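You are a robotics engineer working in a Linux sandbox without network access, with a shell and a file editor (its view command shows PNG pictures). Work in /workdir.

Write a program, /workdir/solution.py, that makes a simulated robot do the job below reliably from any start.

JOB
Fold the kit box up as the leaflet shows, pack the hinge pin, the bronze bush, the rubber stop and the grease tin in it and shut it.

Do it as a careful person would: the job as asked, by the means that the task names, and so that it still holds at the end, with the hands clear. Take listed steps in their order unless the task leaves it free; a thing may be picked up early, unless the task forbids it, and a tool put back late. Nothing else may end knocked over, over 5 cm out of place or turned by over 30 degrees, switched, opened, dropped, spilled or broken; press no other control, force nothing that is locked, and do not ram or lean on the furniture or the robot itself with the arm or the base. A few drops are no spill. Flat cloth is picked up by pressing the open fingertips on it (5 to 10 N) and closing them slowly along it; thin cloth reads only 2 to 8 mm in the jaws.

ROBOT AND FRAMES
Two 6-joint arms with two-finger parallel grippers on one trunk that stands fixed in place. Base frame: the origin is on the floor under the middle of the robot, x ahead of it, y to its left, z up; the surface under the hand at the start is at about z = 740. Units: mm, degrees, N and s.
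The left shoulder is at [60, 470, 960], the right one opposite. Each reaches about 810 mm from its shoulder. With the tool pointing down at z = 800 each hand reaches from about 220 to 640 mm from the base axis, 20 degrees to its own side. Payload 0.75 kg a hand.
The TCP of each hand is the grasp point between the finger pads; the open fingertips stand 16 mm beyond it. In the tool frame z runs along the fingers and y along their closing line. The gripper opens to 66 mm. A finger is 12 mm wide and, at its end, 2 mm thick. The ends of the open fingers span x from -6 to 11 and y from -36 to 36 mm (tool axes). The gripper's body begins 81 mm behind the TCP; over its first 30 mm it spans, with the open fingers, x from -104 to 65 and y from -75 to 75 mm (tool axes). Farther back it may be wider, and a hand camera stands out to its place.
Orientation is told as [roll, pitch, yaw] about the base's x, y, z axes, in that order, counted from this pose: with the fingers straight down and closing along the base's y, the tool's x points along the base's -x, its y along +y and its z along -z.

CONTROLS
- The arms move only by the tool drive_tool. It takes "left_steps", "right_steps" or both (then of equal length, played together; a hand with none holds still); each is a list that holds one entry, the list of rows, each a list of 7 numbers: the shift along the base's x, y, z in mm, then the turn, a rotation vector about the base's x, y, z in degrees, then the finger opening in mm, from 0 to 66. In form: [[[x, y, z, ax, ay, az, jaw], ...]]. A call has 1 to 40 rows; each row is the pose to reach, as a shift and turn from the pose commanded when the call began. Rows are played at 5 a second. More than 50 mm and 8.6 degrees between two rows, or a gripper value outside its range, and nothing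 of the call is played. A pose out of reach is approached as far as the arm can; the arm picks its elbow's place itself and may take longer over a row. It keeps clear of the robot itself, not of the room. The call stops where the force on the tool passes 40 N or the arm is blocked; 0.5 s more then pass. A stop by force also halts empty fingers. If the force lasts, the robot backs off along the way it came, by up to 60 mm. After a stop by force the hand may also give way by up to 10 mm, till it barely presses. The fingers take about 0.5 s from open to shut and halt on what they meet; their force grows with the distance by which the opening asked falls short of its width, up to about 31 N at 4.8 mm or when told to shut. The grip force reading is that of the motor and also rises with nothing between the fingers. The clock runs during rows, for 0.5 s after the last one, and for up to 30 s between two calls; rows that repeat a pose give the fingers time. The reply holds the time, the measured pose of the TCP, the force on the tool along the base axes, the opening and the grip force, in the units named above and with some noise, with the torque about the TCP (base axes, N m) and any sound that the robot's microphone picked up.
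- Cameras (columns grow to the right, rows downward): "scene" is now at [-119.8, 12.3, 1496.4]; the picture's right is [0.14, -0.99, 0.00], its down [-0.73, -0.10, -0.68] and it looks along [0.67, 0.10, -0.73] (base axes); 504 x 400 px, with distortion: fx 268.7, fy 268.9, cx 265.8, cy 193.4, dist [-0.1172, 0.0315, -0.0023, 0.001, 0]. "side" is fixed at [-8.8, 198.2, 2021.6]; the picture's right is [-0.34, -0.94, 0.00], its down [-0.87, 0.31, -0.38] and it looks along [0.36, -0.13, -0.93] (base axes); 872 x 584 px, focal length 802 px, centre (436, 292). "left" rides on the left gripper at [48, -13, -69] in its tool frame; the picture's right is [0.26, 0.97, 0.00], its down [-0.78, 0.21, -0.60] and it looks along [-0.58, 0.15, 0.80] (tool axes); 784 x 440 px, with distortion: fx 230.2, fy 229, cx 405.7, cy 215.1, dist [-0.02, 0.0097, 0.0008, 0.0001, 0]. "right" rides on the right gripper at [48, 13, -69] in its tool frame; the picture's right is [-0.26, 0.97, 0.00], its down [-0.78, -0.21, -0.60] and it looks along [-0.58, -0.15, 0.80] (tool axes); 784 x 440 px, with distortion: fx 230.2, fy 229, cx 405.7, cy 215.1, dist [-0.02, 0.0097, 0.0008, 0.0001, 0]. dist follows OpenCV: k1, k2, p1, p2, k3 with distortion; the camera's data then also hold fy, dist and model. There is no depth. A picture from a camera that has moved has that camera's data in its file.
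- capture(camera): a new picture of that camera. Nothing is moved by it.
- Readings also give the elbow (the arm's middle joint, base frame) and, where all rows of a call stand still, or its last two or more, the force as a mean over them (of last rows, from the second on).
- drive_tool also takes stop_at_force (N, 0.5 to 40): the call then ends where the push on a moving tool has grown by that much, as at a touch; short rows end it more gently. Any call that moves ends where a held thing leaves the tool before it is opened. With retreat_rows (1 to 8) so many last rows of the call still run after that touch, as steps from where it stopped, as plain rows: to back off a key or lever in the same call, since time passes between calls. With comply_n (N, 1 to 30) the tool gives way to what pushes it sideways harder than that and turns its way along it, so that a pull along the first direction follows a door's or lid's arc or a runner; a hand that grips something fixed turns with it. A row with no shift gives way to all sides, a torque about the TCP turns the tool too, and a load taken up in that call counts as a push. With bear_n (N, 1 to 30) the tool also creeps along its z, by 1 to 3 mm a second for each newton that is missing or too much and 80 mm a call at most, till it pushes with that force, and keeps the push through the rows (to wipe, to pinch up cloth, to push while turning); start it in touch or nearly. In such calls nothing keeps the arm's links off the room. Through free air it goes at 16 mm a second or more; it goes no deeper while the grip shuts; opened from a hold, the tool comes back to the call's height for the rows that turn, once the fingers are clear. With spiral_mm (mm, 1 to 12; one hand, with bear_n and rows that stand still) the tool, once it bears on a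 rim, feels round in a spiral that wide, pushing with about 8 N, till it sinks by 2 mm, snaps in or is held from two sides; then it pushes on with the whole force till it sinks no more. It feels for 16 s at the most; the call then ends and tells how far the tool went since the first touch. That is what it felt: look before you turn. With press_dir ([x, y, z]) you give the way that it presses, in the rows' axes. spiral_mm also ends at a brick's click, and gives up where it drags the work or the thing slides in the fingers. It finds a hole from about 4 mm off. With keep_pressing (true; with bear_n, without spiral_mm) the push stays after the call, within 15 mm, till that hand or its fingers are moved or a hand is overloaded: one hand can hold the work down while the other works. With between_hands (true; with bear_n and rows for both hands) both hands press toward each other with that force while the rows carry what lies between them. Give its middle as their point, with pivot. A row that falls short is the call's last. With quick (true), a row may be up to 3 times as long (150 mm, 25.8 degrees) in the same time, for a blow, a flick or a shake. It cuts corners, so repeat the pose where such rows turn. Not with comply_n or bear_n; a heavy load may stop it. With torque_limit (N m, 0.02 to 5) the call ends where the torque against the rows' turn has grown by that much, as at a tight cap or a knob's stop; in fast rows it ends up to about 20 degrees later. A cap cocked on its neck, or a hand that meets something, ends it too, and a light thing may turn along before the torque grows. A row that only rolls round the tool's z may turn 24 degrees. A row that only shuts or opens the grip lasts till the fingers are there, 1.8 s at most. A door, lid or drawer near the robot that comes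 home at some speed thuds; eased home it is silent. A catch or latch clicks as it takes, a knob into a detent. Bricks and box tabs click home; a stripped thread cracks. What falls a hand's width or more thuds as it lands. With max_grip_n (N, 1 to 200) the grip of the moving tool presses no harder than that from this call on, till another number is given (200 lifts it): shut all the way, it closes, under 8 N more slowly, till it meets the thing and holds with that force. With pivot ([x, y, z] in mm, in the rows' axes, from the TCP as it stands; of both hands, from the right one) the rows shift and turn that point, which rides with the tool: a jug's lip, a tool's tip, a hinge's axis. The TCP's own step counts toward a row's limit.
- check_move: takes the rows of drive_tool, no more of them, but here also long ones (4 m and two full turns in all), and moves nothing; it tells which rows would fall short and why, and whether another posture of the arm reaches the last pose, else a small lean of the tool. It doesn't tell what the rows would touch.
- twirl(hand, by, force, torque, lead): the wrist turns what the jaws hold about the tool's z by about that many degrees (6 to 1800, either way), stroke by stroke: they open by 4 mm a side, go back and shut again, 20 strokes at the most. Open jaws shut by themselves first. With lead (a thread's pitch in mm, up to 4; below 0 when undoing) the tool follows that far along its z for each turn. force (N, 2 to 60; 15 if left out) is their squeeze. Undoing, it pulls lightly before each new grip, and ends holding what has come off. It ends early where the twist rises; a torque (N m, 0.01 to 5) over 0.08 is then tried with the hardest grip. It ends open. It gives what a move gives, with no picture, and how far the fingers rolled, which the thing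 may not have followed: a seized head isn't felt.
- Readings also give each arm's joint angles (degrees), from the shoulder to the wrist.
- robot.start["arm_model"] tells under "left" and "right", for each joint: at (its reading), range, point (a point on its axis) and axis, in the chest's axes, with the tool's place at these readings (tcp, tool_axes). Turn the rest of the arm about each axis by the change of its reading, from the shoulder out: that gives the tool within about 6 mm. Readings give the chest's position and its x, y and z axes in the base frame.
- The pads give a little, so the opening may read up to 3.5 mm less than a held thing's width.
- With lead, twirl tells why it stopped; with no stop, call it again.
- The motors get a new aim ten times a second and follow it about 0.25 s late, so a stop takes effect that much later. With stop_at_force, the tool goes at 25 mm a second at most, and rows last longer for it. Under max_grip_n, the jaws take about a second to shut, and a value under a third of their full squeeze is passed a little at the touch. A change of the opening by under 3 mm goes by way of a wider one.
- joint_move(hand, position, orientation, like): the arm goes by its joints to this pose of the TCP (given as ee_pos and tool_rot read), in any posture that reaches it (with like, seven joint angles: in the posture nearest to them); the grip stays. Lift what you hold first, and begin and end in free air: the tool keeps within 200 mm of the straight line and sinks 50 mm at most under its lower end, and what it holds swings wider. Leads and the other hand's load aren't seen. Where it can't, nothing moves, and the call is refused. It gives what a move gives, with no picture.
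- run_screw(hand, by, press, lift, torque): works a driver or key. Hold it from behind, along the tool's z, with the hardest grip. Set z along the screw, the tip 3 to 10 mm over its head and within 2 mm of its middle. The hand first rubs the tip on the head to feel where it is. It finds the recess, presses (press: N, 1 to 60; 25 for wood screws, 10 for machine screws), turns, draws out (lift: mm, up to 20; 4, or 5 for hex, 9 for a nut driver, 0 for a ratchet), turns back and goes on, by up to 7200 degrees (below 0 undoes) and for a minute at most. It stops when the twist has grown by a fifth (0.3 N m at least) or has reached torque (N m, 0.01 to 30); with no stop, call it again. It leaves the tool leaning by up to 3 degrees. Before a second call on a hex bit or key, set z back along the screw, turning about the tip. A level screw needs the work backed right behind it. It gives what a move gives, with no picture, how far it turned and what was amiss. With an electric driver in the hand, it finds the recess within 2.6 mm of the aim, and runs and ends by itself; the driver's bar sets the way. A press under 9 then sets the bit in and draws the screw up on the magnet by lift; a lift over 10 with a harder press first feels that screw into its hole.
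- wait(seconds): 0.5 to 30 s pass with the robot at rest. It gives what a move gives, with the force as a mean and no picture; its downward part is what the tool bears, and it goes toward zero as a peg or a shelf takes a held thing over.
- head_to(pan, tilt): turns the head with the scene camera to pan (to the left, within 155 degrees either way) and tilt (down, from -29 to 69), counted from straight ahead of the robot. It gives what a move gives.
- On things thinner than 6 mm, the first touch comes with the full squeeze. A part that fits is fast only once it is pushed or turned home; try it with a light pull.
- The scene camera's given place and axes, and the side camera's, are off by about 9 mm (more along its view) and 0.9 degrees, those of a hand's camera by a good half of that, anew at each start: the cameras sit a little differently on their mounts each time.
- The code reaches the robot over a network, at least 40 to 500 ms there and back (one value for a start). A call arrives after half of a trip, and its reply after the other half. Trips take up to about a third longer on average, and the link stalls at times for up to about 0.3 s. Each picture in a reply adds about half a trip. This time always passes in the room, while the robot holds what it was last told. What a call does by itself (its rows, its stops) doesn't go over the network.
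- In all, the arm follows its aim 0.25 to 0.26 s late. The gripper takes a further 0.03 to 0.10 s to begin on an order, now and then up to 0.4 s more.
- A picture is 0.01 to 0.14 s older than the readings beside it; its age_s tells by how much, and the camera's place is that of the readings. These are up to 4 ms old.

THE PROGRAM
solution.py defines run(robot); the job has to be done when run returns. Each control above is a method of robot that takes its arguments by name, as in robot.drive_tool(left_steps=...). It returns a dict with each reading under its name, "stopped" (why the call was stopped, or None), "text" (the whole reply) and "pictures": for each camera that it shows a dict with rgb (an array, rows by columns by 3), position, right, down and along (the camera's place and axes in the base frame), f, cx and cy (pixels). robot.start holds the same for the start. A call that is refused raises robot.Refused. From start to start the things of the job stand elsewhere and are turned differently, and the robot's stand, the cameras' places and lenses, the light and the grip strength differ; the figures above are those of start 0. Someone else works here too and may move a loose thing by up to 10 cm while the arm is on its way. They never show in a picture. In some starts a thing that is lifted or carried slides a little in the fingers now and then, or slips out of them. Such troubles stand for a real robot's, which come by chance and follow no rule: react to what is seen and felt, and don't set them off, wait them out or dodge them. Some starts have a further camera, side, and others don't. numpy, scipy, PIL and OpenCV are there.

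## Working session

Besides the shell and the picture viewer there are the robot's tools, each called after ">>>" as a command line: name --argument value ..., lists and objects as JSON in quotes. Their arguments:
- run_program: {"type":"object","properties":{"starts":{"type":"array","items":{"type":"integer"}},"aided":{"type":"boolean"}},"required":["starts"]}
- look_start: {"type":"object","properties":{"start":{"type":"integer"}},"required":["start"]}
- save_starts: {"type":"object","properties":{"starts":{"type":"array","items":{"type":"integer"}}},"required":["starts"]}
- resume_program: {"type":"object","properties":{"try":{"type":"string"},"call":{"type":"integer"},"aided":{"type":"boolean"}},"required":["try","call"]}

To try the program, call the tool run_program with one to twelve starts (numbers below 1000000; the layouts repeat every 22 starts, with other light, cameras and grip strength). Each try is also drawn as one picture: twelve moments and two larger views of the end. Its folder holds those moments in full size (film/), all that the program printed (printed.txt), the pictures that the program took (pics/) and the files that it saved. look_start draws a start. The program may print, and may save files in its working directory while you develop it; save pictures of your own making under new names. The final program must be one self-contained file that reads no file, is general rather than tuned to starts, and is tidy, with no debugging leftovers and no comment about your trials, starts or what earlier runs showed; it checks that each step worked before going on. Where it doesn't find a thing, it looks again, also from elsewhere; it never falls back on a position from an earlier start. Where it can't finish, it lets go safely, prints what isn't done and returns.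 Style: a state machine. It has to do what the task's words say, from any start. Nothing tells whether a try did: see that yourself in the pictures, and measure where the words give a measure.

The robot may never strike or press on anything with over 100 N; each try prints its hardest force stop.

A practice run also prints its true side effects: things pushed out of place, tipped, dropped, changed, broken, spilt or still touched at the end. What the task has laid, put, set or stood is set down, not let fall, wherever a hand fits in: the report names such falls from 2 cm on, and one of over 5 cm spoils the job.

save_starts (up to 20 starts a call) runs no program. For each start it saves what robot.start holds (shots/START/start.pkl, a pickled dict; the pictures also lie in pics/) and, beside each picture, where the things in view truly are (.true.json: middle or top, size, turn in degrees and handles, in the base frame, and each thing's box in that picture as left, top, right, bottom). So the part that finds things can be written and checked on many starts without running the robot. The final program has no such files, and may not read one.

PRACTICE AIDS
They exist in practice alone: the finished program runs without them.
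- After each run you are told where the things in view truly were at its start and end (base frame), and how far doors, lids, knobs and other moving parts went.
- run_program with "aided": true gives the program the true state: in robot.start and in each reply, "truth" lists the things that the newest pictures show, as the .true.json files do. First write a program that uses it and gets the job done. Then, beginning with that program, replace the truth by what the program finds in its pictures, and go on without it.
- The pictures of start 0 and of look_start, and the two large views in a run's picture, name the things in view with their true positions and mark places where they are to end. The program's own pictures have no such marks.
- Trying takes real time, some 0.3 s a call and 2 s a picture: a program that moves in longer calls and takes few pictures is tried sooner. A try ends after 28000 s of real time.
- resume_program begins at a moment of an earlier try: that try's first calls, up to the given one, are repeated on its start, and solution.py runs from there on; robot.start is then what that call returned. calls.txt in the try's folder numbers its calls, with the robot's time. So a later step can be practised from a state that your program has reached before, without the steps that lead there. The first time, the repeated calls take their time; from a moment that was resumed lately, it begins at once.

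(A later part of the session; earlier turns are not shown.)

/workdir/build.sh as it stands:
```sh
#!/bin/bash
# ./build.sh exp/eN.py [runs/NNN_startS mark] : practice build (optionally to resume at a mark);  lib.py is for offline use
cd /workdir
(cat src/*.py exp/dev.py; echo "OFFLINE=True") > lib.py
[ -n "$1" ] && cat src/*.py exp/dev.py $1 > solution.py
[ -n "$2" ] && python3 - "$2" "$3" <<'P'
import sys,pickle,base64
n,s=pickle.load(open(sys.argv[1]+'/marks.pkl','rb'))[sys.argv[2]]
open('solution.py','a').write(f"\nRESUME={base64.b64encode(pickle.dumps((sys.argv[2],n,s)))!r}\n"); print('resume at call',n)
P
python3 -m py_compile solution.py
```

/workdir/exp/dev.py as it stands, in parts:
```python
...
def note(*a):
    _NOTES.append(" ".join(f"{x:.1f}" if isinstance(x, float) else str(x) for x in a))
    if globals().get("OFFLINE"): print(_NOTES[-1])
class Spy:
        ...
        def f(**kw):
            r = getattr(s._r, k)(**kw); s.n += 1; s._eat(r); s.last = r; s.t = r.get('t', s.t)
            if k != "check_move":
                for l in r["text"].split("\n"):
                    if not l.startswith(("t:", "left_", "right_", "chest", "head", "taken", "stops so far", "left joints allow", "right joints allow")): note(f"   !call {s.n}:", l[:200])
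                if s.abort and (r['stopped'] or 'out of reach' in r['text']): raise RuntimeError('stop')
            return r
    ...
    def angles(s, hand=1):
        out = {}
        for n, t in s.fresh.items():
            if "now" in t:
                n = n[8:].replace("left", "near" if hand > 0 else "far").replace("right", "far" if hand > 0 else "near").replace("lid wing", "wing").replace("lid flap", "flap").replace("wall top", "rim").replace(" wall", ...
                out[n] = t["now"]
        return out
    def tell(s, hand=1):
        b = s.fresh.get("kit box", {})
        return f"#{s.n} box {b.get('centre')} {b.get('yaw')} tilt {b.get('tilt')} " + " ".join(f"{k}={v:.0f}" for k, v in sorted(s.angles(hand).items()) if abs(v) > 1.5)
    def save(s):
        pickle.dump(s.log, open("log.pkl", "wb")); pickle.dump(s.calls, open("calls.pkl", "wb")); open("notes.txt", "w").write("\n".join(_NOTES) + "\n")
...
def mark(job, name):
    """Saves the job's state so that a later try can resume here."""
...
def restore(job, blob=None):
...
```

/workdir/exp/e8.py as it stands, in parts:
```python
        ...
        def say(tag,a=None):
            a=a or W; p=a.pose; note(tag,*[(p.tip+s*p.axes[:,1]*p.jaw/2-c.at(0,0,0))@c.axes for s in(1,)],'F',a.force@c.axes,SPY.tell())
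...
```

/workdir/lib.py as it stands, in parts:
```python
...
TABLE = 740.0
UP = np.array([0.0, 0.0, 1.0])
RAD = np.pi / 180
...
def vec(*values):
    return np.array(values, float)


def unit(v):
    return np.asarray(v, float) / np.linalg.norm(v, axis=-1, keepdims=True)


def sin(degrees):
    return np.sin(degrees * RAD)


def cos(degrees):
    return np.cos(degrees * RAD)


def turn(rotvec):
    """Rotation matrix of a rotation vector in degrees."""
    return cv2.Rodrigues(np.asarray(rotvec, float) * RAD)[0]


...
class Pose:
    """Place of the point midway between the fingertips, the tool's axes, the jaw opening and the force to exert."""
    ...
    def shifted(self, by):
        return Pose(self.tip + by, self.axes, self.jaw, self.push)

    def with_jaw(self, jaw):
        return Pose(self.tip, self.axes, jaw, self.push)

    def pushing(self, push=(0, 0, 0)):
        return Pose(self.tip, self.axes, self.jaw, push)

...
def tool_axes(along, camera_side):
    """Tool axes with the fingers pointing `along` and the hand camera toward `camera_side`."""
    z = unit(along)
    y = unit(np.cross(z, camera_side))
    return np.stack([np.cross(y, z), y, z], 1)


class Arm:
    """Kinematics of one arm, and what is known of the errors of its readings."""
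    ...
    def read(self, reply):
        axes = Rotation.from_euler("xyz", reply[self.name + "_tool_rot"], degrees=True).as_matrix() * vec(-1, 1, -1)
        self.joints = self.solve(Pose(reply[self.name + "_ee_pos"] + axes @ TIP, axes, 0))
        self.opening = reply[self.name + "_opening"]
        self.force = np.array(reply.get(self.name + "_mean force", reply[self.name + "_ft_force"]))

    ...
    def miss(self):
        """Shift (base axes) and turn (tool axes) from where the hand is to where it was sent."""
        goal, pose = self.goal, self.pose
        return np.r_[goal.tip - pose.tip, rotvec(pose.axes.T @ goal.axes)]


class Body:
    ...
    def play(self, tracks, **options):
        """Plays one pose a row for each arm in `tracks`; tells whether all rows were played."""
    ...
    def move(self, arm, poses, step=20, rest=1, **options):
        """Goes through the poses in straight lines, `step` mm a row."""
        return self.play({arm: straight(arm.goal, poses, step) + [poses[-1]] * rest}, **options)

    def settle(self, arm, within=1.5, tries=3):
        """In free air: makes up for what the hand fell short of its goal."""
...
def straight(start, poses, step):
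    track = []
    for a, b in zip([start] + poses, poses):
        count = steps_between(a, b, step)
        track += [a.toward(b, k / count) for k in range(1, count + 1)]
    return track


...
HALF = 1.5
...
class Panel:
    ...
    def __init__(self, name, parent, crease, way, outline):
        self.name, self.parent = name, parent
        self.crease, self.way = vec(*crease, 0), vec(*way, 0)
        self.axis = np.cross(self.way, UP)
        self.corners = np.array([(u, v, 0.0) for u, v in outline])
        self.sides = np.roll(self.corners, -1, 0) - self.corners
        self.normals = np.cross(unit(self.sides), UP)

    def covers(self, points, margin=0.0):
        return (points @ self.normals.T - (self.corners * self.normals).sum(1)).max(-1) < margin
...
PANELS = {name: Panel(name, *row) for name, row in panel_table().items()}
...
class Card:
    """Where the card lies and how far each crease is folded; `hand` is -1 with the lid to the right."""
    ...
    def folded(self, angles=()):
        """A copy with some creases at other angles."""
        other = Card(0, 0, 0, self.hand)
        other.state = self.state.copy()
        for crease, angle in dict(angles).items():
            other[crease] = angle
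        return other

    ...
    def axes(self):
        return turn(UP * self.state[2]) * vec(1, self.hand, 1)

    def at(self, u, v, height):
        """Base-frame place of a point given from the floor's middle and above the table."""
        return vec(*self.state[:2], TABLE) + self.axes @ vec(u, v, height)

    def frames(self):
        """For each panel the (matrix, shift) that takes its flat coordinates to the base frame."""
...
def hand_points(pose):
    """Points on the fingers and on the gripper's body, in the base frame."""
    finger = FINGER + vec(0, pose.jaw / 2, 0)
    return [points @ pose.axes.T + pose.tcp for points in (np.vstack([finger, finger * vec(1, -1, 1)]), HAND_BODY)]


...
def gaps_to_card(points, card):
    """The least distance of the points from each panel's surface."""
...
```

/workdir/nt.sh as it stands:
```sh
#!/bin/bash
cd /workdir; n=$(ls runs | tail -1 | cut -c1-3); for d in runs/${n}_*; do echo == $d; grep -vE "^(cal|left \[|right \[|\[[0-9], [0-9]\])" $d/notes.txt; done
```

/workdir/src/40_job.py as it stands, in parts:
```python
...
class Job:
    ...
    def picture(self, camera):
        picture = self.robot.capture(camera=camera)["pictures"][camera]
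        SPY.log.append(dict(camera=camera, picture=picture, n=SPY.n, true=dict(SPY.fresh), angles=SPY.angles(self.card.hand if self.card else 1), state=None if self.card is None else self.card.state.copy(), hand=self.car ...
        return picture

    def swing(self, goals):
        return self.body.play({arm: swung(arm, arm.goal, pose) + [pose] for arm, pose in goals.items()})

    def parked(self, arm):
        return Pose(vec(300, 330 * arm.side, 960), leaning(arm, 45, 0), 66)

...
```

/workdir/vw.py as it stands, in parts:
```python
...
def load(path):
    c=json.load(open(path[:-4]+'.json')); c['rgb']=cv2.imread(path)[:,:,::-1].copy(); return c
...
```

View /workdir/pics/v.png

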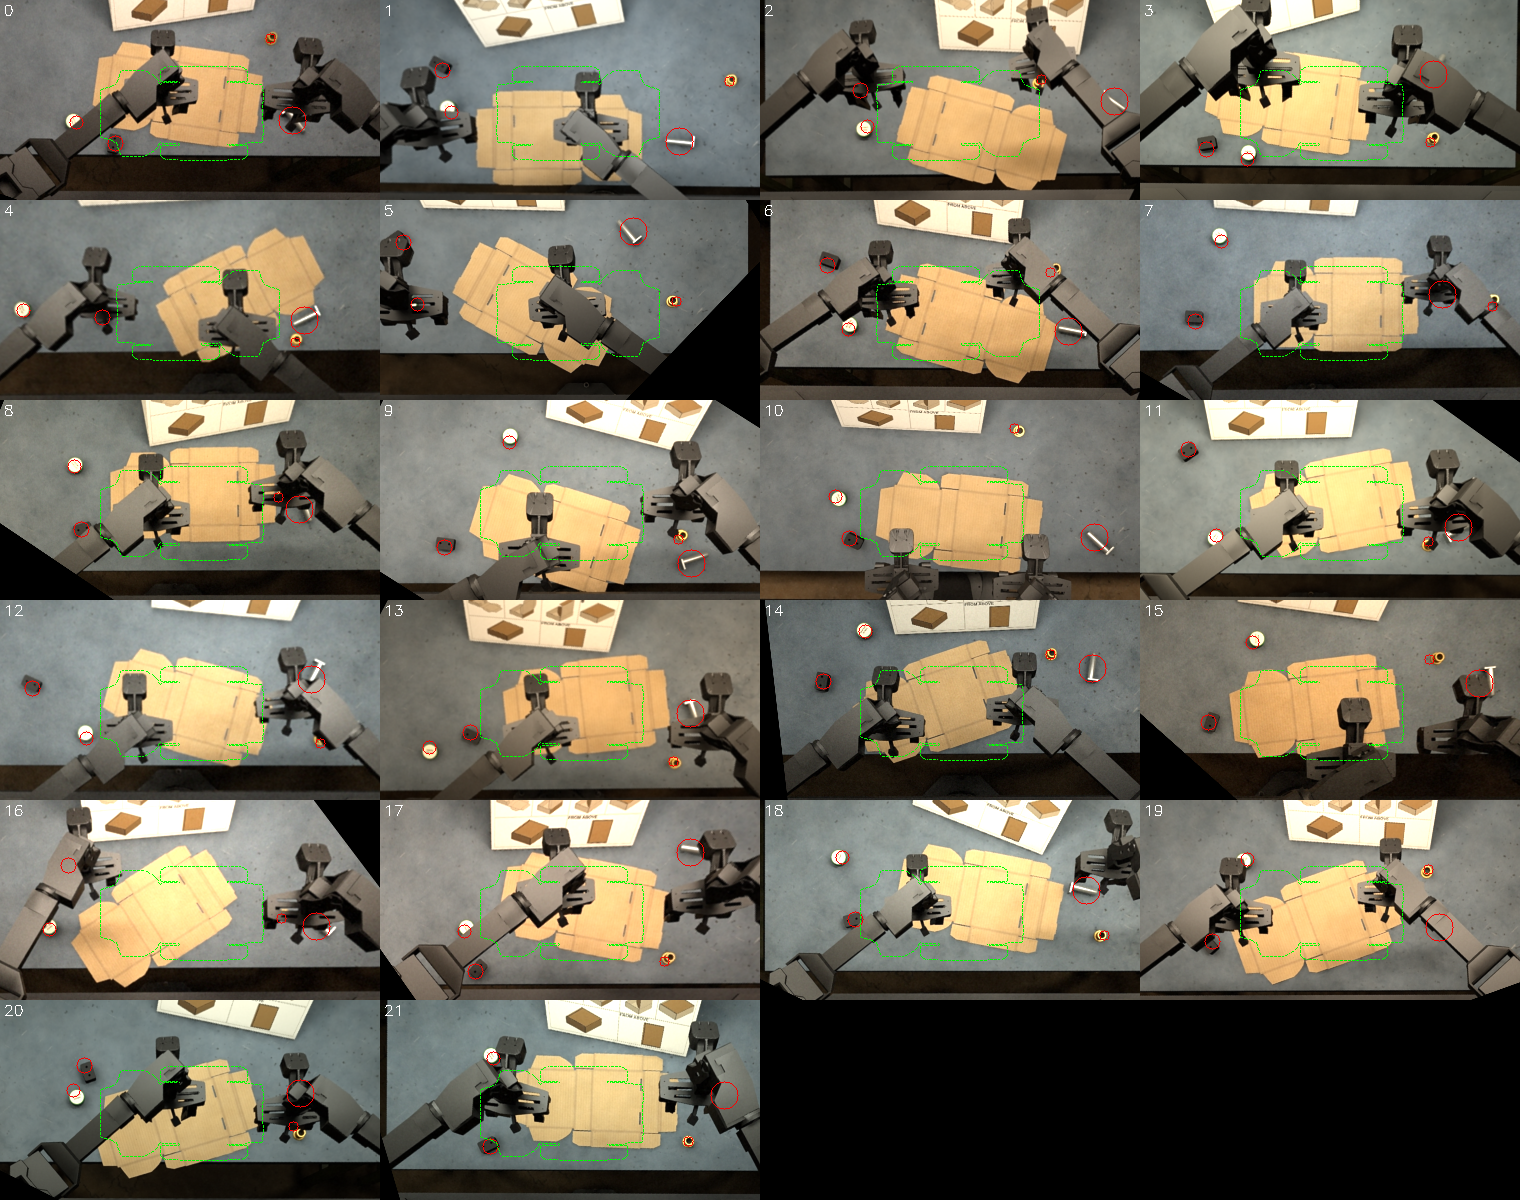

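```bash
cd /workdir && cat > src/35_moves.py <<'E'


# ---------------------------------------------------------------- folding moves

CREASE_STIFFNESS = 1.6 * RAD
BITE = 11
U, V = vec(1, 0, 0), vec(0, 1, 0)


def ray(degrees):
    return vec(cos(degrees), sin(degrees))


class Stance:
    """Poses of a hand whose fingers close across a crease, told by distance from the crease and height.

    `camera` is the hand camera's side in card coordinates; the fingers point `lean` degrees away from it."""

    def __init__(self, card, origin, outward, camera, lean):
        self.card, self.origin, self.outward, self.camera, self.lean = card, origin, outward, camera, lean

    def pose(self, out, height, roll=0, jaw=66, finger=0, along=0, push=(0, 0)):
        """`finger` is 1 to place the outer fingertip, -1 the inner one. A roll above 0 lowers the outer finger."""
        outward, camera = self.card.axes @ self.outward, self.card.axes @ self.camera
        down = -UP * cos(roll) - outward * sin(roll)
        tip = self.card.at(*self.origin) + out * outward + (height + 5 * abs(sin(self.lean))) * UP + along * camera
        return Pose(tip - finger * jaw / 2 * (outward * cos(roll) - UP * sin(roll)),
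                    tool_axes(down * cos(self.lean) - camera * sin(self.lean), camera), jaw, push[0] * outward + push[1] * UP)

    def place(self, pose, finger=0):
        """Distance from the crease, height and way along the crease of a fingertip."""
        outward, closing = self.card.axes @ self.outward, pose.axes[:, 1]
        tip = pose.tip + finger * np.sign(closing @ outward) * closing * pose.jaw / 2 - self.card.at(*self.origin)
        return vec(tip @ outward, tip[2] - 5 * abs(sin(self.lean)), tip @ self.card.axes @ self.camera)


def pressing(card, u, v, heading, tilt, spin):
    """Shut fingers on the card, the hand leaning toward `heading` (0: away from the robot, 90: toward the lid)."""
    frame = turn(UP * heading) @ turn([0, tilt, 0]) @ turn(UP * spin)
    return Pose(card.at(u, v, 4 + 5 * sin(tilt) * abs(cos(spin))), tool_axes(card.axes @ -frame[:, 2], card.axes @ frame[:, 0]), 0)


def fold_path(stance, panel, angles, roll):
    """The outer finger carries the panel's free edge round its crease."""
    poses = []
    for angle in angles:
        tip = vec(0, HALF) + panel.depth * ray(angle) + HALF * ray(angle - 90) - BITE * ray(max(angle, 85 - roll))
        force = CREASE_STIFFNESS * panel.width * angle / 2 / (panel.depth - BITE)
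        poses.append(stance.pose(*tip, roll, 66, 1, push=force * ray(angle + 90)))
    return poses


def ear_path(stance):
    """The inner finger sweeps an ear round its crease, then the fingers squeeze it against its side."""
    return [stance.pose(out, 27, 0, jaw, -1, along) for out, along, jaw in
            ((42, 34, 20), (5, 38, 30), (-15, 30, 45), (-28, 10, 55), (-28, -10, 50), (-22, -30, 40), (-1, -32, 8))]


def roll_path(stance):
    """The inner finger rolls the inner wall over, while the outer one comes up behind the front wall."""
    poses = []
    for front, curl, roll, gap in ((0, 28, 35, None), (20, 35, 35, None), (40, 50, 35, None), (56, 68, 35, None), (70, 90, 35, 4),
                                   (84, 103, 30, 0), (90, 120, 15, 0), (90, 140, 3, 0), (90, 160, 0, 0), (90, 180, 0, 0)):
        slope = front + curl
        edge = vec(0, HALF) + 49 * ray(front) + 7 * ray(front + curl / 2) + 45.5 * ray(slope) + HALF * ray(slope - 90)
        tip = edge - 13 * ray(max(slope, 113 - roll))
        jaw = 0 if gap is None else (HALF + gap - (tip - (0, HALF)) @ ray(front - 90)) / (ray(-roll) @ ray(front - 90))
        poses.append(stance.pose(*tip, roll, jaw, -1, push=min(front, 70) / 18 * ray(front + 100)))
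    return poses
E
python3 - <<'E'
s=open('/workdir/src/20_card.py').read()
s=s.replace("        self.normals = np.cross(unit(self.sides), UP)\n","        self.normals = np.cross(unit(self.sides), UP)\n        self.depth, self.width = np.ptp(self.corners @ self.way), np.ptp(self.corners @ self.axis)\n")
open('/workdir/src/20_card.py','w').write(s)
E
./build.sh; cat > exp/geo.py <<'E'
import sys; sys.path.insert(0,'.')
from lib import *
import itertools
st=pickle.load(open('shots/13/start.pkl','rb')); L,F=Arm('left',st),Arm('right',st)
def stance(c,name,along,cam,lean):
    p=PANELS[name]; return Stance(c,p.crease+along*np.abs(p.axis),p.way,cam,lean)
CR={'near side':25,'far side':25,'near wing':25,'far wing':25,'flap':25,'rim':14,'inner':14}
S={**CR,'near side':80,'far side':80}
EB={**S,'near back ear':88,'far back ear':88}; EA={**EB,'near front ear':88,'far front ear':88}
TR={**EA,'near side':90,'far side':90,'front':90,'rim':90,'inner':90}
def plans(c):
    P={}
    for s,n in((-1,'near'),(1,'far')):
        for lean in(10,20,30,40):
            P[f'{n} side',lean]=(F,fold_path(stance(c,f'{n} side',-15,-V,lean),PANELS[f'{n} side'],(25,90,155),5),L,{**CR,'near side':80 if s>0 else 25},[(u*-s,v) for u in(20,45) for v in(20,40,60)])
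            P[f'{n} back ear',lean]=(L,ear_path(stance(c,f'{n} side',73,V,lean))[::3],F,S,[(u*-s,v) for u in(0,30) for v in(-30,0,30)])
            P[f'{n} front ear',lean]=(F,ear_path(stance(c,f'{n} side',-73,-V,lean))[::3],L,EB,[(u*-s,v) for u in(0,30) for v in(-30,0,30)])
            P[f'{n} wing',lean]=(L,fold_path(stance(c,f'{n} wing',15,V,lean),PANELS[f'{n} wing'],(25,90,178),5),F,{**TR,'near wing':90 if s>0 else 25},[(u*-s,v) for u in(20,45) for v in(135,155,175)])
    for lean in(0,15,30):
        P['roll',lean]=(F,roll_path(stance(c,'front',0,-U,lean))[::3],L,EA,[(u,v) for u in(-30,0,30) for v in(10,25,40)])
        P['flap',lean]=(L,[p for p in fold_path(stance(c,'flap',0,-U,lean),PANELS['flap'],(25,90,178),20)],F,{**TR,'near wing':90,'far wing':90},[(u,v) for u in(-20,0,20) for v in(135,155)])
    return P
if __name__=='__main__':
  for key in plans(Card(0,0,0,1)):
    c=Card(410,-120 if 'wing' in key[0] or 'flap' in key[0] else -30,0,1); W,path,H,ang,pts=plans(c)[key]; k=c.folded(ang)
    room=min(W.room(p) for p in path); g={}
    for p in path:
        for n,d in gaps_to_card(hand_points(p)[1],k).items(): g[n]=min(d,g.get(n,999))
    res=[]
    if room>0:
      for (u,v),hd,tilt,spin in itertools.product(pts,(60,90,120,150),(25,35,45),(-45,0,45,90)):
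        sg=1 if H is L else -1; h=pressing(c,u,v,hd*sg,tilt,spin*sg); r=H.room(h)
        if r<6: continue
        hp=np.vstack(hand_points(h)); hp=hp[hp[:,2]>TABLE+22]; gc=min(gaps_to_card(hp,k).values()); gt=hand_points(h)[1][:,2].min()-TABLE
        if gc<10 or gt<28: continue
        gh=min(cdist(hp[::3],np.vstack(hand_points(p))[::3]).min() for p in path)
        res.append((min(gh,45)+min(r,15)+min(gc,18)-0.25*abs((h.tip-path[1].tip)@path[1].axes[:,0]*1),(u,v,hd*sg,tilt,spin*sg),round(r),round(gc),round(gh)))
    print(key,'room %.0f body-card %.0f plinth %.0f'%(room,min(g.values()),min(map(gap_to_plinth,path))),*[r[1:] for r in sorted(res)[::-1][:2]],flush=True)
E
time python3 exp/geo.py
```

```text
('near side', 10) room 27 body-card 56 plinth 42 ((45, 40, 90, 35, 90), 17, 19, 45) ((45, 60, 90, 25, 90), 18, 20, 42)
('near back ear', 10) room 28 body-card 45 plinth 12 ((30, 0, -90, 35, -90), 21, 19, 46) ((30, 30, -90, 35, -90), 18, 19, 33)
('near front ear', 10) room 24 body-card 45 plinth 12 ((0, 30, 90, 35, 90), 21, 12, 56) ((30, 30, 120, 25, 90), 20, 10, 51)
('near wing', 10) room 25 body-card 57 plinth 54 ((20, 155, -90, 25, -90), 12, 20, 21) ((45, 155, -120, 25, -90), 13, 20, 17)
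('near side', 20) room 17 body-card 44 plinth 41 ((45, 20, 90, 35, 90), 14, 19, 49) ((45, 40, 90, 35, 90), 17, 19, 47)
('near back ear', 20) room 18 body-card 36 plinth 12 ((30, 30, -90, 35, -90), 18, 19, 42) ((30, 0, -90, 35, -90), 21, 19, 65)
('near front ear', 20) room 14 body-card 34 plinth 12 ((30, 0, 90, 25, 90), 11, 15, 45) ((30, 0, 120, 25, 90), 16, 14, 40)
('near wing', 20) room 14 body-card 42 plinth 53 ((45, 155, -120, 25, -90), 13, 20, 32) ((45, 135, -120, 25, -45), 16, 14, 31)
('near side', 30) room 9 body-card 30 plinth 42 ((45, 20, 90, 35, 90), 14, 19, 53) ((45, 20, 90, 35, 45), 15, 19, 42)
('near back ear', 30) room 11 body-card 27 plinth 12 ((30, 30, -90, 35, -90), 18, 19, 59) ((0, 30, -90, 35, -90), 21, 19, 49)
('near front ear', 30) room 12 body-card 25 plinth 12 ((0, 0, 90, 25, 90), 15, 20, 54) ((0, 0, 90, 35, 0), 18, 18, 51)
('near wing', 30) room 10 body-card 27 plinth 54 ((45, 155, -120, 25, -90), 13, 20, 52) ((45, 135, -150, 25, -90), 16, 13, 45)
('near side', 40) room 13 body-card 15 plinth 42 ((45, 20, 90, 35, 45), 15, 19, 48) ((45, 20, 90, 35, 90), 14, 19, 59)
('near back ear', 40) room 16 body-card 16 plinth 12 ((30, 30, -90, 35, -90), 18, 19, 77) ((30, 30, -90, 25, -90), 16, 20, 55)
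('near front ear', 40) room 19 body-card 14 plinth 12 ((0, -30, 90, 35, 0), 14, 17, 47) ((0, 0, 90, 25, 90), 15, 20, 69)
('near wing', 40) room 17 body-card 12 plinth 54 ((45, 175, -120, 35, 0), 15, 17, 45) ((45, 175, -120, 25, -90), 9, 20, 46)
('far side', 10) room -8 body-card 56 plinth 188
('far back ear', 10) room -7 body-card 45 plinth 246
('far front ear', 10) room 11 body-card 45 plinth 246 ((-30, 0, 150, 25, 90), 21, 12, 40) ((-30, -30, 120, 25, -45), 18, 15, 22)
('far wing', 10) room 10 body-card 57 plinth 187 ((-45, 135, -150, 25, -45), 24, 18, 22) ((-45, 155, -90, 25, -90), 20, 20, 13)
('far side', 20) room 4 body-card 44 plinth 187 ((-45, 60, 90, 35, -45), 19, 18, 42) ((-45, 60, 90, 25, -45), 24, 20, 42)
('far back ear', 20) room 5 body-card 36 plinth 246 ((-30, 0, -90, 35, 0), 21, 21, 45) ((-30, 0, -60, 35, 45), 20, 19, 42)
('far front ear', 20) room 15 body-card 34 plinth 246 ((-30, 0, 150, 25, 90), 21, 12, 52) ((-30, 0, 120, 25, 90), 21, 11, 50)
('far wing', 20) room 15 body-card 42 plinth 187 ((-45, 135, -150, 25, -45), 24, 18, 44) ((-45, 155, -90, 25, 45), 21, 14, 29)
('far side', 30) room 10 body-card 30 plinth 186 ((-45, 40, 90, 25, -45), 25, 19, 45) ((-45, 40, 90, 35, -45), 19, 17, 50)
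('far back ear', 30) room 10 body-card 27 plinth 246 ((0, 30, -90, 35, 45), 22, 19, 42) ((0, 30, -90, 35, -90), 21, 19, 41)
('far front ear', 30) room 17 body-card 25 plinth 246 ((0, 0, 90, 35, 0), 18, 18, 47) ((-30, 0, 90, 25, 90), 19, 17, 54)
('far wing', 30) room 17 body-card 27 plinth 186 ((-45, 155, -150, 25, -45), 21, 16, 44) ((-45, 135, -150, 25, -45), 24, 18, 54)
('far side', 40) room 12 body-card 15 plinth 185 ((-45, 20, 60, 35, -45), 17, 19, 44) ((-45, 20, 90, 35, 0), 20, 21, 44)
('far back ear', 40) room 12 body-card 16 plinth 246 ((0, 30, -90, 35, -90), 21, 19, 51) ((0, 30, -120, 25, -90), 20, 20, 47)
('far front ear', 40) room 17 body-card 14 plinth 246 ((0, -30, 120, 25, -45), 15, 20, 43) ((-30, -30, 120, 25, -45), 18, 15, 51)
('far wing', 40) room 18 body-card 12 plinth 185 ((-45, 155, -120, 25, -45), 21, 18, 58) ((-45, 155, -90, 25, -90), 20, 20, 44)
('roll', 0) room 25 body-card 41 plinth 170 ((0, 40, 90, 35, 90), 22, 16, 49) ((0, 25, 90, 35, -45), 22, 13, 30)
('flap', 0) room 29 body-card 46 plinth 170 ((20, 135, -120, 35, -90), 7, 15, 48) ((0, 135, -90, 25, -90), 18, 14, 33)
('roll', 15) room 10 body-card 27 plinth 145 ((0, 40, 90, 35, 90), 22, 16, 49) ((0, 25, 90, 35, 45), 21, 13, 30)
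('flap', 15) room 7 body-card 24 plinth 145 ((20, 135, -120, 35, -90), 7, 15, 50) ((20, 135, -120, 25, -90), 19, 17, 32)
('roll', 30) room -5 body-card 11 plinth 97
('flap', 30) room 1 body-card 5 plinth 97 ((20, 135, -120, 25, -90), 19, 17, 41) ((20, 135, -120, 35, -90), 7, 15, 53)
real	0m12.585s
user	0m12.735s
sys	0m0.040s
```

```bash
cd /workdir && python3 - <<'E'
s=open('src/35_moves.py').read()
s=s.replace('''    def __init__(self, card, origin, outward, camera, lean):
        self.card, self.origin, self.outward, self.camera, self.lean = card, origin, outward, camera, lean
''','''    def __init__(self, card, panel, along, camera, lean):
        self.card, self.panel, self.camera, self.lean = card, PANELS[panel], camera, lean
        self.origin, self.outward = self.panel.crease + along * np.abs(self.panel.axis), self.panel.way
''')
s=s.replace("def fold_path(stance, panel, angles, roll):","def fold_path(stance, angles, roll):").replace('''crease."""
    poses = []
    for angle''','''crease."""
    panel, poses = stance.panel, []
    for angle''')
open('src/35_moves.py','w').write(s)
E
cat >> src/40_job.py <<'E'

    def other(self, arm):
        return self.body.left if arm is self.body.right else self.body.right

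    def own_side(self, arm):
        """The way to the arm's end of the card, in card coordinates."""
        return V if arm is self.lid_arm else -V

    def standoff(self, arm, pose):
        back = self.card.axes @ self.own_side(arm) * 50
        return pose.pushing().shifted(back + UP * max(0, TABLE + 100 - pose.tip[2]))

    def come_near(self, goals):
        """Brings hands over the poses where they are to work and looks at the card from there."""
        self.swing({arm: self.standoff(arm, pose) for arm, pose in goals.items()})
        for arm in goals:
            arm.lag += 0.7 * arm.miss()
        self.look(goals)

    def descend(self, arm, pose, gap=0):
        """Comes down on a pose from above and stops `gap` over it."""
        pose = pose.pushing().shifted(UP * gap)
        self.body.move(arm, [pose.shifted(UP * max(0, TABLE + 75 - pose.tip[2])), pose])
        self.body.settle(arm, 1.2)

    def withdraw(self, *arms):
        tracks = {}
        for arm in arms:
            free = arm.pose.with_jaw(arm.goal.jaw)
            above = free.shifted(UP * max(20, TABLE + 75 - free.tip[2]))
            tracks[arm] = straight(arm.goal, [free, above, self.standoff(arm, above)], 20)
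        self.body.play(tracks)

    def holding(self, arm, u, v, tilt=35):
        side = self.own_side(arm)[1]
        return pressing(self.card, u, v, 90 * side, tilt, 90 * side)

    def hold(self, arm, pose, force=18, against=(0, 0, 0)):
        self.descend(arm, pose, 6)
        self.body.move(arm, [pose.pushing(-3 * UP), pose.pushing(-force * UP + against)], step=4, rest=0)

    def drag(self, place):
        """Slides the card over the table with a fingertip of each hand."""
        spots = {self.front_arm: -40, self.lid_arm: 200}
        self.come_near({arm: self.holding(arm, 0, v, 25) for arm, v in spots.items()})
        for arm, v in spots.items():
            self.hold(arm, self.holding(arm, 0, v, 25), 7)
        start = self.card.state[:3].copy()
        count = int(np.abs((place - start) * vec(1, 1, 3)).max() / 7) + 2
        tracks = {arm: [arm.goal] for arm in spots}
        for part in np.arange(1, count + 1) / count:
            self.card.state[:3] = start + part * (place - start)
            for arm, v in spots.items():
                pose = self.holding(arm, 0, v, 25)
                tracks[arm].append(pose.pushing(2 * unit(pose.tip - tracks[arm][-1].tip) - 7 * UP))
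        self.body.play(tracks)
        self.withdraw(*spots)

    def loosen(self, arm, panel, along, camera, lean):
        """Pinches a flat panel's edge against a finger that presses beyond its crease, and rolls the hand to lift it."""
        stance, body = Stance(self.card, panel, along, camera, lean), self.body
        inner = stance.panel.depth - 61

        def pinch(roll, span, jaw, force=15):
            return stance.pose(inner, 4, roll, span, -1, push=(0, -force)).with_jaw(jaw)

        self.come_near({arm: pinch(2.8, 66, 66)})
        self.descend(arm, pinch(2.8, 66, 66), 6)
        body.move(arm, [pinch(2.8, 66, 66, 2), pinch(2.8, 66, 66)], step=4)
        for roll in (-10, -36, -36, -36):
            self.say("down", arm, stance)  # DEV
            body.move(arm, [pinch(2.8, 61, 50)], rest=4, max_grip_n=10)
            self.say("pinched", arm, stance)  # DEV
            span = arm.opening
            body.play({arm: [pinch(r, span + r * abs(r) / 260, 48) for r in np.arange(1, roll - 1, -2.5)]})
            held = arm.opening > span - 8
            self.say(f"rolled {roll}", arm, stance)  # DEV
            body.move(arm, [pinch(roll, 66, 66)], rest=1, max_grip_n=200)
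            if held and roll < -30:
                break
            body.move(arm, [pinch(2.8, 66, 66)])
        self.withdraw(arm)

    def overfold(self, arm, stance, angle, roll, spot, tilt):
        """Folds a loosened panel far enough over that it springs back to upright."""
        helper = self.other(arm)
        self.come_near({arm: fold_path(stance, [20], roll)[0], helper: self.holding(helper, *spot, tilt)})
        path = fold_path(stance, np.linspace(24, angle, 22), roll)
        hold = self.holding(helper, *spot, tilt)
        self.hold(helper, hold, against=3 * unit((path[10].tip - hold.tip) * vec(1, 1, 0)))
        self.say("holds", helper, stance)  # DEV
        self.descend(arm, stance.pose(stance.panel.depth + 8, 8, roll, 66, 1))
        self.say("ready", arm, stance)  # DEV
        for part in (path[:6], path[6:11], path[11:16], path[16:] + path[-1:] * 3):
            self.body.play({arm: part})
            self.say("fold", arm, stance)  # DEV
        self.body.play({arm: [pose.pushing() for pose in path[::-2][1:8]]})
        self.withdraw(arm)
        self.withdraw(helper)

    def fold_ear(self, arm, side, lean, spot):
        helper, camera = self.other(arm), self.own_side(arm)
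        stance = Stance(self.card, side + " side", 73 * camera[1], camera, lean)
        self.come_near({arm: ear_path(stance)[0], helper: self.holding(helper, *spot)})
        self.hold(helper, self.holding(helper, *spot))
        path = ear_path(stance)
        self.descend(arm, path[0])
        for part in (path[1:4], path[4:6], path[6:]):
            self.body.move(arm, part, step=8, rest=2)
            self.say("ear", arm, stance)  # DEV
        self.body.move(arm, [stance.pose(-40, 30, 0, 60, -1, -25)], step=8)
        self.withdraw(arm)
        self.withdraw(helper)

    def roll_front(self):
        arm, helper, stance = self.front_arm, self.lid_arm, Stance(self.card, "front", 0, -U, 0)
        self.come_near({arm: roll_path(stance)[0], helper: self.holding(helper, 0, 40)})
        self.hold(helper, self.holding(helper, 0, 40), against=self.card.axes @ V * -3)
        path = roll_path(stance)
        self.descend(arm, stance.pose(112, 7, 35, 0))
        for pose in path:
            self.body.move(arm, [pose], step=6, rest=0)
            self.say("roll", arm, stance)  # DEV
        self.body.move(arm, [arm.goal.with_jaw(0)], rest=3)
        self.say("squeezed", arm, stance)  # DEV
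        self.body.move(arm, [arm.goal.with_jaw(30)], rest=2)
        self.withdraw(arm)
        self.withdraw(helper)
E
cat >> exp/dev.py <<'E'
def _say(j, tag, arm, stance):
    note(f"{tag:10s} out {stance.place(arm.pose, 1)} in {stance.place(arm.pose, -1)[:2]} miss {arm.miss()[:3] @ j.card.axes} jaw {arm.opening} F {(arm.force @ j.card.axes).round()}", SPY.tell(j.card.hand, True))
Job.say = _say
def _tell(s, hand=1, changes=False):
    b = s.fresh.get("kit box"); a = s.angles(hand); old = s.__dict__.setdefault("told", {})
    show = {k: v for k, v in a.items() if abs(v - (old.get(k, 0) if changes else 0)) > 1.5}; old.update(show if changes else a)
    short = lambda k: "".join(w[0] for w in k.split()) if " " in k else k
    return f"#{s.n} " + (f"box {b['centre'][0]:.0f},{b['centre'][1]:.0f},{b['yaw']:.0f} " + (f"TILT {b['tilt']} " if b['tilt'] else "") if b else "") + " ".join(f"{short(k)}={v:.0f}" for k, v in sorted(show.items()))
Spy.tell = _tell
CENTRES = {"floor": (0, 0), "front": (0, -101), "rim": (0, -129), "inner": (0, -156.5), "back": (0, 101), "lid": (0, 197), "flap": (0, 288.5)}
for _n, _s in (("near", -1), ("far", 1)): CENTRES.update({_n + " side": (116.2 * _s, 0), _n + " front ear": (116.3 * _s, -103), _n + " back ear": (116.3 * _s, 101), _n + " wing": (105 * _s, 201)})
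def true_card(fresh, guess):
    from scipy.optimize import least_squares
    c = guess.folded(); seen = {}
    for n, t in fresh.items():
        if "now" in t or n == "kit box":
            n = n[8:].replace("left", "near" if c.hand > 0 else "far").replace("right", "far" if c.hand > 0 else "near").replace("lid wing", "wing").replace("lid flap", "flap").replace("wall top", "rim").replace(" wall", "") or "floor"
            if "ear" not in n and "wing" not in n: seen[n] = t["centre"]
            if n != "floor": c[n] = t["now"]
    def res(x):
        c.state[:3] = x; f = c.frames()
        return np.concatenate([(f[n][0] @ vec(*CENTRES[n], 0) + f[n][1] - p)[:2] for n, p in seen.items()] + [(x - guess.state[:3]) * 1e-3])
    res(least_squares(res, guess.state[:3]).x); return c
def _look(j, arms):
    for arm in j.body.arms: j.picture(arm.name)
    c = true_card(SPY.fresh, j.card); dx, dy, dyaw = j.frame_error
    c.state[:2] = (turn(UP * dyaw) @ vec(*c.state[:2], 0))[:2] + (dx, dy); c.state[2] += dyaw
    j.card.state[:] = c.state
def frame_error(j):
    c = true_card(SPY.true, j.card); dyaw = j.card.state[2] - c.state[2]
    j.frame_error = (*(j.card.state[:2] - (turn(UP * dyaw) @ vec(*c.state[:2], 0))[:2]), dyaw)
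if not hasattr(Job, "look"): Job.look = _look
E
cat > exp/e9.py <<'E'
def run(robot):
    j=Job(Spy(robot)); b=j.body
    F=lambda: j.front_arm; L=lambda: j.lid_arm
    def park(a): j.swing({a:j.parked(a)})
    steps=dict(
     survey=lambda:(j.survey(),frame_error(j)),
     drag=lambda:j.drag(vec(428,-55*j.card.hand,0)),
     c_ns=lambda:(park(L()),j.loosen(F(),'near side',-15,-V,5)),
     c_fs=lambda:j.loosen(F(),'far side',-25,-V,25),
     c_in=lambda:j.loosen(F(),'inner',0,-U,0),
     c_nw=lambda:(park(F()),j.loosen(L(),'near wing',15,V,5)),
     c_fw=lambda:j.loosen(L(),'far wing',15,V,20),
     c_fl=lambda:j.loosen(L(),'flap',0,-U,0),
     o_ns=lambda:j.overfold(F(),Stance(j.card,'near side',-15,-V,20),155,5,(45,35),35),
     o_fs=lambda:j.overfold(F(),Stance(j.card,'far side',-15,-V,33),155,5,(-40,35),35),
     e_nb=lambda:j.fold_ear(L(),'near',15,(10,0)),
     e_fb=lambda:j.fold_ear(L(),'far',38,(-10,10)),
     e_nf=lambda:j.fold_ear(F(),'near',15,(0,10)),
     e_ff=lambda:j.fold_ear(F(),'far',25,(0,10)),
     roll=lambda:j.roll_front(),
     end=lambda:j.look(b.arms))
    try:
        at=restore(j); names=list(steps)
        for n in names[names.index(at) if at else 0:]:
            if n!='survey': mark(j,n)
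            steps[n]()
    except Exception: note(traceback.format_exc(limit=-4)[-900:])
    finally: SPY.save()
E
./build.sh exp/e9.py
```

```text
(no output)
```

>>> run_program --starts '[13]' --aided true

```text
start 13: the program ran to its end; ended at 301 s after 196 calls; force stops 0; side effects: kit box is still touched; picture: runs/016_start13/film.png
truly, at the start (base frame, mm): kit box middle [455.0, -109.0, 741.0], turned 5.0 degrees; hinge pin middle [421.0, -362.0, 750.0], turned 17.0 degrees; kit box inside top [455.0, -108.0, 743.0], turned 5.0 degrees; bronze bush middle [277.0, -309.0, 750.0], turned -140.0 degrees; rubber stop middle [362.0, 298.0, 750.0], turned -116.0 degrees; grease tin middle [318.0, 422.0, 750.0], turned -96.0 degrees; kit box left lid wing middle [331.0, 80.0, 741.0], turned to 0.0 degrees (shut 90.0, open 0.0); kit box lid middle [436.0, 87.0, 741.0], turned to 0.0 degrees (shut 90.0, open 0.0); kit box left back ear middle [330.0, -20.0, 741.0], turned to 0.0 degrees (shut 90.0, open 0.0); kit box lid flap middle [427.0, 178.0, 741.0], turned to 0.0 degrees (shut 90.0, open 0.0); kit box left front ear middle [349.0, -223.0, 741.0], turned to -0.0 degrees (shut 90.0, open 0.0); kit box back wall middle [445.0, -9.0, 741.0], turned to -0.0 degrees (shut 90.0, open 0.0); kit box left side middle [339.0, -121.0, 741.0], turned to 0.0 degrees (shut 90.0, open 0.0); kit box front wall middle [465.0, -210.0, 741.0], turned to -0.0 degrees (shut 90.0, open 0.0); kit box wall top middle [467.0, -238.0, 741.0], turned to -0.0 degrees (shut 90.0, open 0.0); kit box inner wall middle [470.0, -265.0, 741.0], turned to 0.0 degrees (shut 90.0, open 0.0)
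truly, at the end (base frame, mm): kit box middle [457.0, -81.0, 741.0], turned 0.0 degrees; hinge pin middle [421.0, -362.0, 750.0], turned 17.0 degrees; kit box inside top [457.0, -79.0, 743.0], turned 0.0 degrees; bronze bush middle [277.0, -309.0, 750.0], turned -140.0 degrees; rubber stop middle [362.0, 298.0, 750.0], turned -116.0 degrees; grease tin middle [318.0, 422.0, 750.0], turned -96.0 degrees; kit box left side middle [355.0, -81.0, 764.0], turned to 65.8 degrees (shut 90.0, open 0.0); kit box back wall middle [457.0, 20.0, 741.0], turned to 0.1 degrees (shut 90.0, open 0.0); kit box front wall middle [457.0, -182.0, 742.0], turned to 1.0 degrees (shut 90.0, open 0.0); kit box right back ear middle [573.0, 20.0, 742.0], turned to 0.3 degrees (shut 90.0, open 0.0); kit box right side middle [573.0, -81.0, 742.0], turned to 0.8 degrees (shut 90.0, open 0.0); kit box wall top middle [457.0, -210.0, 743.0], turned to 3.9 degrees (shut 90.0, open 0.0); kit box right lid wing middle [563.0, 119.0, 742.0], turned to 0.4 degrees (shut 90.0, open 0.0); leaflet middle [728.0, 86.0, 873.0], turned -95.0 degrees; kit box left back ear middle [355.0, 20.0, 764.0], turned to 0.2 degrees (shut 90.0, open 0.0); kit box left front ear middle [355.0, -183.0, 764.0], turned to -1.2 degrees (shut 90.0, open 0.0)
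truly, parts that move: kit box left lid wing turns from 90 (shut) to 0 (open) degrees: 0 at the start, 0 to 0.8 on the way, 0.5 at the end; kit box lid turns from 90 (shut) to 0 (open) degrees: 0 at the start, -0.4 to 0.4 on the way, 0 at the end; kit box left back ear turns from 90 (shut) to 0 (open) degrees: 0 at the start, 0 to 14.7 on the way, 0.2 at the end; kit box lid flap turns from 90 (shut) to 0 (open) degrees: 0 at the start, 0 to 52.7 on the way, 21.8 at the end; kit box left front ear turns from 90 (shut) to 0 (open) degrees: -0 at the start, -1.2 to -0 on the way, -1.2 at the end; kit box back wall turns from 90 (shut) to 0 (open) degrees: -0 at the start, -6.6 to 0.4 on the way, 0.1 at the end; kit box left side turns from 90 (shut) to 0 (open) degrees: 0 at the start, 0 to 122.5 on the way, 65.8 at the end; kit box front wall turns from 90 (shut) to 0 (open) degrees: -0 at the start, -0.2 to 1.7 on the way, 1 at the end
```

```bash
cd /workdir && ./nt.sh
```

```text
== runs/016_start13
== drag @29 t=42.6 #29 box 455,-109,5 
== c_ns @44 t=65.9 #44 box 439,-62,1 
down       out [55.4  2.   0.9] in [-10.4   5. ] miss [ 1.   0.8 -1.1] jaw 65.9 F [-0. -1. 14.] #53 box 439,-61,1 
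pinched    out [48.4  2.5  0.7] in [-9.2  5. ] miss [ 0.7  0.6 -1.2] jaw 57.7 F [-3. -3. 15.] #54 box 438,-62,1 
rolled -10 out [45.7 14.1 -0.8] in [-10.4   5.1] miss [ 0.8 -0.7 -1.1] jaw 56.9 F [-7. -8. 18.] #55 box 439,-61,1 ns=14
down       out [53.5  2.  -2.4] in [-12.3   5. ] miss [-0.9 -2.  -1.1] jaw 65.9 F [7. 7. 4.] #57 box 442,-60,1 ns=0
pinched    out [48.1  2.5 -1.4] in [-7.2  4.9] miss [ 1.5 -1.3 -1.2] jaw 55.4 F [-4. -4.  8.] #58 box 439,-61,1 
rolled -36 out [29.9 35.3 -7.1] in [-10.4   5.9] miss [ 1.  -6.8 -1.6] jaw 49.9 F [-13. -10.  22.] #59 box 444,-58,0 ns=43
== c_fs @61 t=93.9 #61 box 448,-55,0 ns=17
down       out [54.4  2.9 -0.5] in [-11.5   5.4] miss [ 0.   0.1 -1.8] jaw 65.9 F [13.  9. 14.] #69 box 448,-55,0 
pinched    out [49.3  3.3  2.9] in [-9.1  5.5] miss [-1.1  3.1 -1.9] jaw 58.5 F [7. 5. 9.] #70 box 448,-57,-1 
rolled -10 out [44.8 13.1  6.9] in [-10.    5.2] miss [-0.1  6.9 -0.6] jaw 55.4 F [12.  7.  8.] #71 box 446,-58,-2 fs=11
down       out [54.2  2.4  8.3] in [-10.4   5.8] miss [-0.4  8.  -1.7] jaw 64.7 F [-15.  -8.  21.] #73 box 444,-59,-2 fs=0
pinched    out [48.1  3.2  8.6] in [-1.8  5.3] miss [-4.2  8.3 -1.7] jaw 49.9 F [ 5.  3. 10.] #74 box 446,-59,-1 
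rolled -36 out [27.6 33.2 10.8] in [-11.   6.] miss [-1.8 10.8 -2.3] jaw 47.2 F [9. 7. 9.] #75 box 441,-61,-2 
== c_in @77 t=117.0 #77 box 438,-61,-3 ns=17
down       out [50.5  1.3  1.3] in [-15.3   4.3] miss [ 1.3  0.1 -0.5] jaw 65.9 F [-1. -1. 20.] #84 box 438,-61,-3 
pinched    out [46.6  1.6  1.3] in [-14.5   4.1] miss [ 1.3  1.1 -0.3] jaw 61.2 F [-6. -6. 19.] #85 box 438,-62,-3 
rolled -10 out [44.9 14.   1.3] in [-14.9   4.5] miss [ 1.3  0.4 -0.5] jaw 60.5 F [-8. -8. 20.] #86 box 438,-62,-3 inner=7 rim=8
down       out [50.8  1.4  1.2] in [-15.1   4.3] miss [ 1.2  0.4 -0.5] jaw 65.9 F [7. 5. 8.] #88 box 438,-62,-3 inner=0 rim=1
pinched    out [47.5  1.4  1.6] in [-12.9   4.1] miss [ 1.5  2.3 -0.2] jaw 60.5 F [-4. -5. 12.] #89 box 438,-63,-3 
rolled -36 out [29.6 39.2 -1.1] in [-16.    5.8] miss [-1.2  0.1 -2. ] jaw 56.6 F [-12. -14.  27.] #90 box 439,-62,-2 inner=31 rim=19
== c_nw @92 t=141.3 #92 box 441,-60,-2 inner=9 ns=17 rim=4
down       out [48.5 -0.1  1. ] in [-17.4   2.5] miss [ 2.3 -0.9  1.2] jaw 65.9 F [-3.  4. 16.] #101 box 441,-60,-2 
pinched    out [40.3  0.6  1. ] in [-17.3   2.7] miss [ 0.7 -1.   0.8] jaw 57.7 F [-6.  6. 16.] #102 box 440,-60,-2 
rolled -10 out [34.5 11.2  0.6] in [-17.5   2.8] miss [-0.2 -0.7  1.5] jaw 52.6 F [-8.  6. 14.] #103 box 440,-60,-2 
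down       out [45.9  0.1  1.5] in [-19.6   3.2] miss [-0.1 -1.6  0.7] jaw 65.5 F [ 7. -7.  0.] #105 box 443,-59,-2 
pinched    out [40.5  1.1  2.1] in [-12.8   3. ] miss [ 3.1 -2.   0.5] jaw 53.4 F [-5.  4.  6.] #106 box 442,-58,-2 
rolled -36 out [18.2 30.3 -3.7] in [-19.2   3.5] miss [-0.2  3.5  1.5] jaw 46.0 F [-14.  10.  19.] #107 box 449,-64,-2 
== c_fw @109 t=167.4 #109 box 455,-67,-2 inner=9 ns=17
down       out [47.2  1.5 -0.4] in [-18.7   4. ] miss [-1.  -0.  -0.4] jaw 65.9 F [-1.  0. 14.] #117 box 455,-67,-2 
pinched    out [39.4  1.7  2.2] in [-17.1   4. ] miss [-0.4 -2.6 -0.3] jaw 56.6 F [12. -6.  6.] #118 box 453,-65,-2 
rolled -10 out [32.4 11.   6.5] in [-17.4   4. ] miss [ 0.6 -6.5  0.9] jaw 50.3 F [13. -6.  5.] #119 box 451,-63,-1 fw=14
down       out [44.6  1.2  5.3] in [-19.9   5.4] miss [ 0.9 -5.3 -0.9] jaw 64.7 F [-17.   8.  18.] #121 box 450,-65,-1 fw=0
pinched    out [40.1  1.6  6. ] in [-11.4   4.1] miss [-3.6 -5.8 -0.3] jaw 51.5 F [ 9. -5.  5.] #122 box 451,-64,-1 
rolled -36 out [19.9 31.9  9.2] in [-19.1   4.6] miss [-1.5 -9.3 -0.5] jaw 47.6 F [ 4. -4.  7.] #123 box 447,-62,0 
== c_fl @125 t=190.7 #125 box 445,-63,1 inner=9
down       out [45.8  0.3  0.3] in [-20.   3.] miss [ 0.4 -0.9  0.8] jaw 65.9 F [ 3. -3. 16.] #131 box 445,-63,1 
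pinched    out [42.   0.4  0.5] in [-17.6   2.8] miss [ 0.5 -2.7  0.9] jaw 59.7 F [-2.  3. 17.] #132 box 446,-61,1 
rolled -10 out [39.6 13.3  0.7] in [-18.    3.3] miss [ 0.6 -2.5  0.4] jaw 58.5 F [-10.   9.  20.] #133 box 446,-61,1 flap=18
down       out [46.6  0.7  0.7] in [-19.2   3.2] miss [ 0.4 -1.7  0.4] jaw 65.9 F [ 8. -4.  7.] #135 box 446,-63,1 flap=3
pinched    out [40.   1.4  0.5] in [-13.    3.3] miss [ 0.2 -4.   0.2] jaw 53.0 F [-4.  5.  8.] #136 box 447,-63,1 
rolled -36 out [20.7 32.1 -4.4] in [-16.9   4.2] miss [-4.5 -3.7  0.1] jaw 46.8 F [-12.  14.  23.] #137 box 449,-67,0 flap=53
== o_ns @139 t=214.4 #139 box 452,-72,0 flap=22 inner=9
holds      out [-133.1    2.4  -53. ] in [-133.1    2.4] miss [ 3.4 -3.  -0.1] jaw 0.0 F [13. -6. 17.] #145 box 446,-70,0 
ready      out [58.1  7.6  0.4] in [-7.5 13.3] miss [0.7 0.2 0.4] jaw 65.9 F [-5. -7.  3.] #149 box 446,-70,0 
fold       out [30.8 35.1 -8.7] in [-34.9  40.7] miss [ 3.2 -8.8 -4.6] jaw 65.9 F [-8. -2. -1.] #150 box 446,-70,0 ns=59
fold       out [-4.9 43.8 -4.4] in [-70.4  50.6] miss [-8.7 -3.8 -4.5] jaw 65.9 F [-11.  -3.   2.] #151 box 446,-70,0 ns=106
fold       out [-40.   37.    9.2] in [-105.4   44.5] miss [-23.3  10.5  -1.5] jaw 65.9 F [-8. -5.  3.] #152 box 445,-70,0 ns=62
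fold       out [-46.1  13.3   8.9] in [-111.7   18.9] miss [-11.8   9.8   5.9] jaw 65.9 F [-7. -6.  3.] #153 box 445,-70,0 
== o_fs @156 t=241.4 #156 box 445,-69,0 inner=9 ns=62 rim=4
holds      out [-131.8    1.   -50.5] in [-131.8    1. ] miss [ 0.3 -0.5  0.3] jaw 0.0 F [ 3. -8. 18.] #163 box 445,-70,0 
ready      out [57.7  8.8 -2.3] in [-7.9 14.5] miss [-0.3 -2.1 -0.7] jaw 65.9 F [-17.  -8.   4.] #167 box 445,-70,0 
fold       out [22.8 32.6 -5.7] in [-42.8  39. ] miss [ 4.7 -5.1 -2.5] jaw 65.9 F [16.  7. -4.] #168 box 445,-70,0 
fold       out [-11.8  39.4 -11.4] in [-77.2  46.8] miss [ 15.6 -10.2  -0.4] jaw 65.9 F [13.  7. -6.] #169 box 445,-70,0 
fold       out [-37.9  29.7 -11.6] in [-103.2   37.7] miss [21.2 -9.8  5.5] jaw 65.9 F [13.  6. -5.] #170 box 445,-70,0 
fold       out [-52.8   7.8  -2. ] in [-118.2   15.6] miss [18.4 -0.6 10.3] jaw 65.9 F [ 6.  4. -1.] #171 box 445,-70,0 
== e_nb @174 t=268.0 #174 box 445,-70,0 inner=9 ns=62 rim=4
ear        out [27.8 30.7 14.4] in [-26.   29.5] miss [ 1.4 -4.6 -3.1] jaw 53.8 F [-16.  26.  13.] #184 box 454,-79,0 TILT 2 back=-7 front=2 nbe=15 ns=118
ear        out [ 22.4  26.7 -34.4] in [-16.6  26.2] miss [4.9 4.6 0.6] jaw 39.0 F [-10.  16.   4.] #185 box 457,-81,0 back=-2 nbe=8 ns=113
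ear        out [  5.7  27.  -35.7] in [-2.5 26.9] miss [-1.4  3.7  0.1] jaw 8.2 F [ 1. -0.  1.] #186 box 457,-81,0 back=0 nbe=0 ns=96
== e_fb @189 t=292.4 #189 box 457,-81,0 inner=9 ns=66 rim=4
   !call 196: left hand out of reach, approached as far as the arm can: row 3 (row 3: joint 2 at its end (1 is at the shoulder); short by 7.0 mm and 0.0 degrees)
Traceback (most recent call last):
  File "solution.py", line 853, in descend
    self.body.move(arm, [pose.shifted(UP * max(0, TABLE + 75 - pose.tip[2])), pose])
    ~~~~~~~~~~~~~~^^^^^^^^^^^^^^^^^^^^^^^^^^^^^^^^^^^^^^^^^^^^^^^^^^^^^^^^^^^^^^^^^^
  File "solution.py", line 233, in move
    return self.play({arm: straight(arm.goal, poses, step) + [poses[-1]] * rest}, **options)
           ~~~~~~~~~^^^^^^^^^^^^^^^^^^^^^^^^^^^^^^^^^^^^^^^^^^^^^^^^^^^^^^^^^^^^^^^^^^^^^^^^
  File "solution.py", line 221, in play
    reply = self.robot.drive_tool(**steps, **options)
  File "solution.py", line 982, in f
    if s.abort and (r['stopped'] or 'out of reach' in r['text']): raise RuntimeError('stop')
                                                                  ^^^^^^^^^^^^^^^^^^^^^^^^^^
RuntimeError: stop
```

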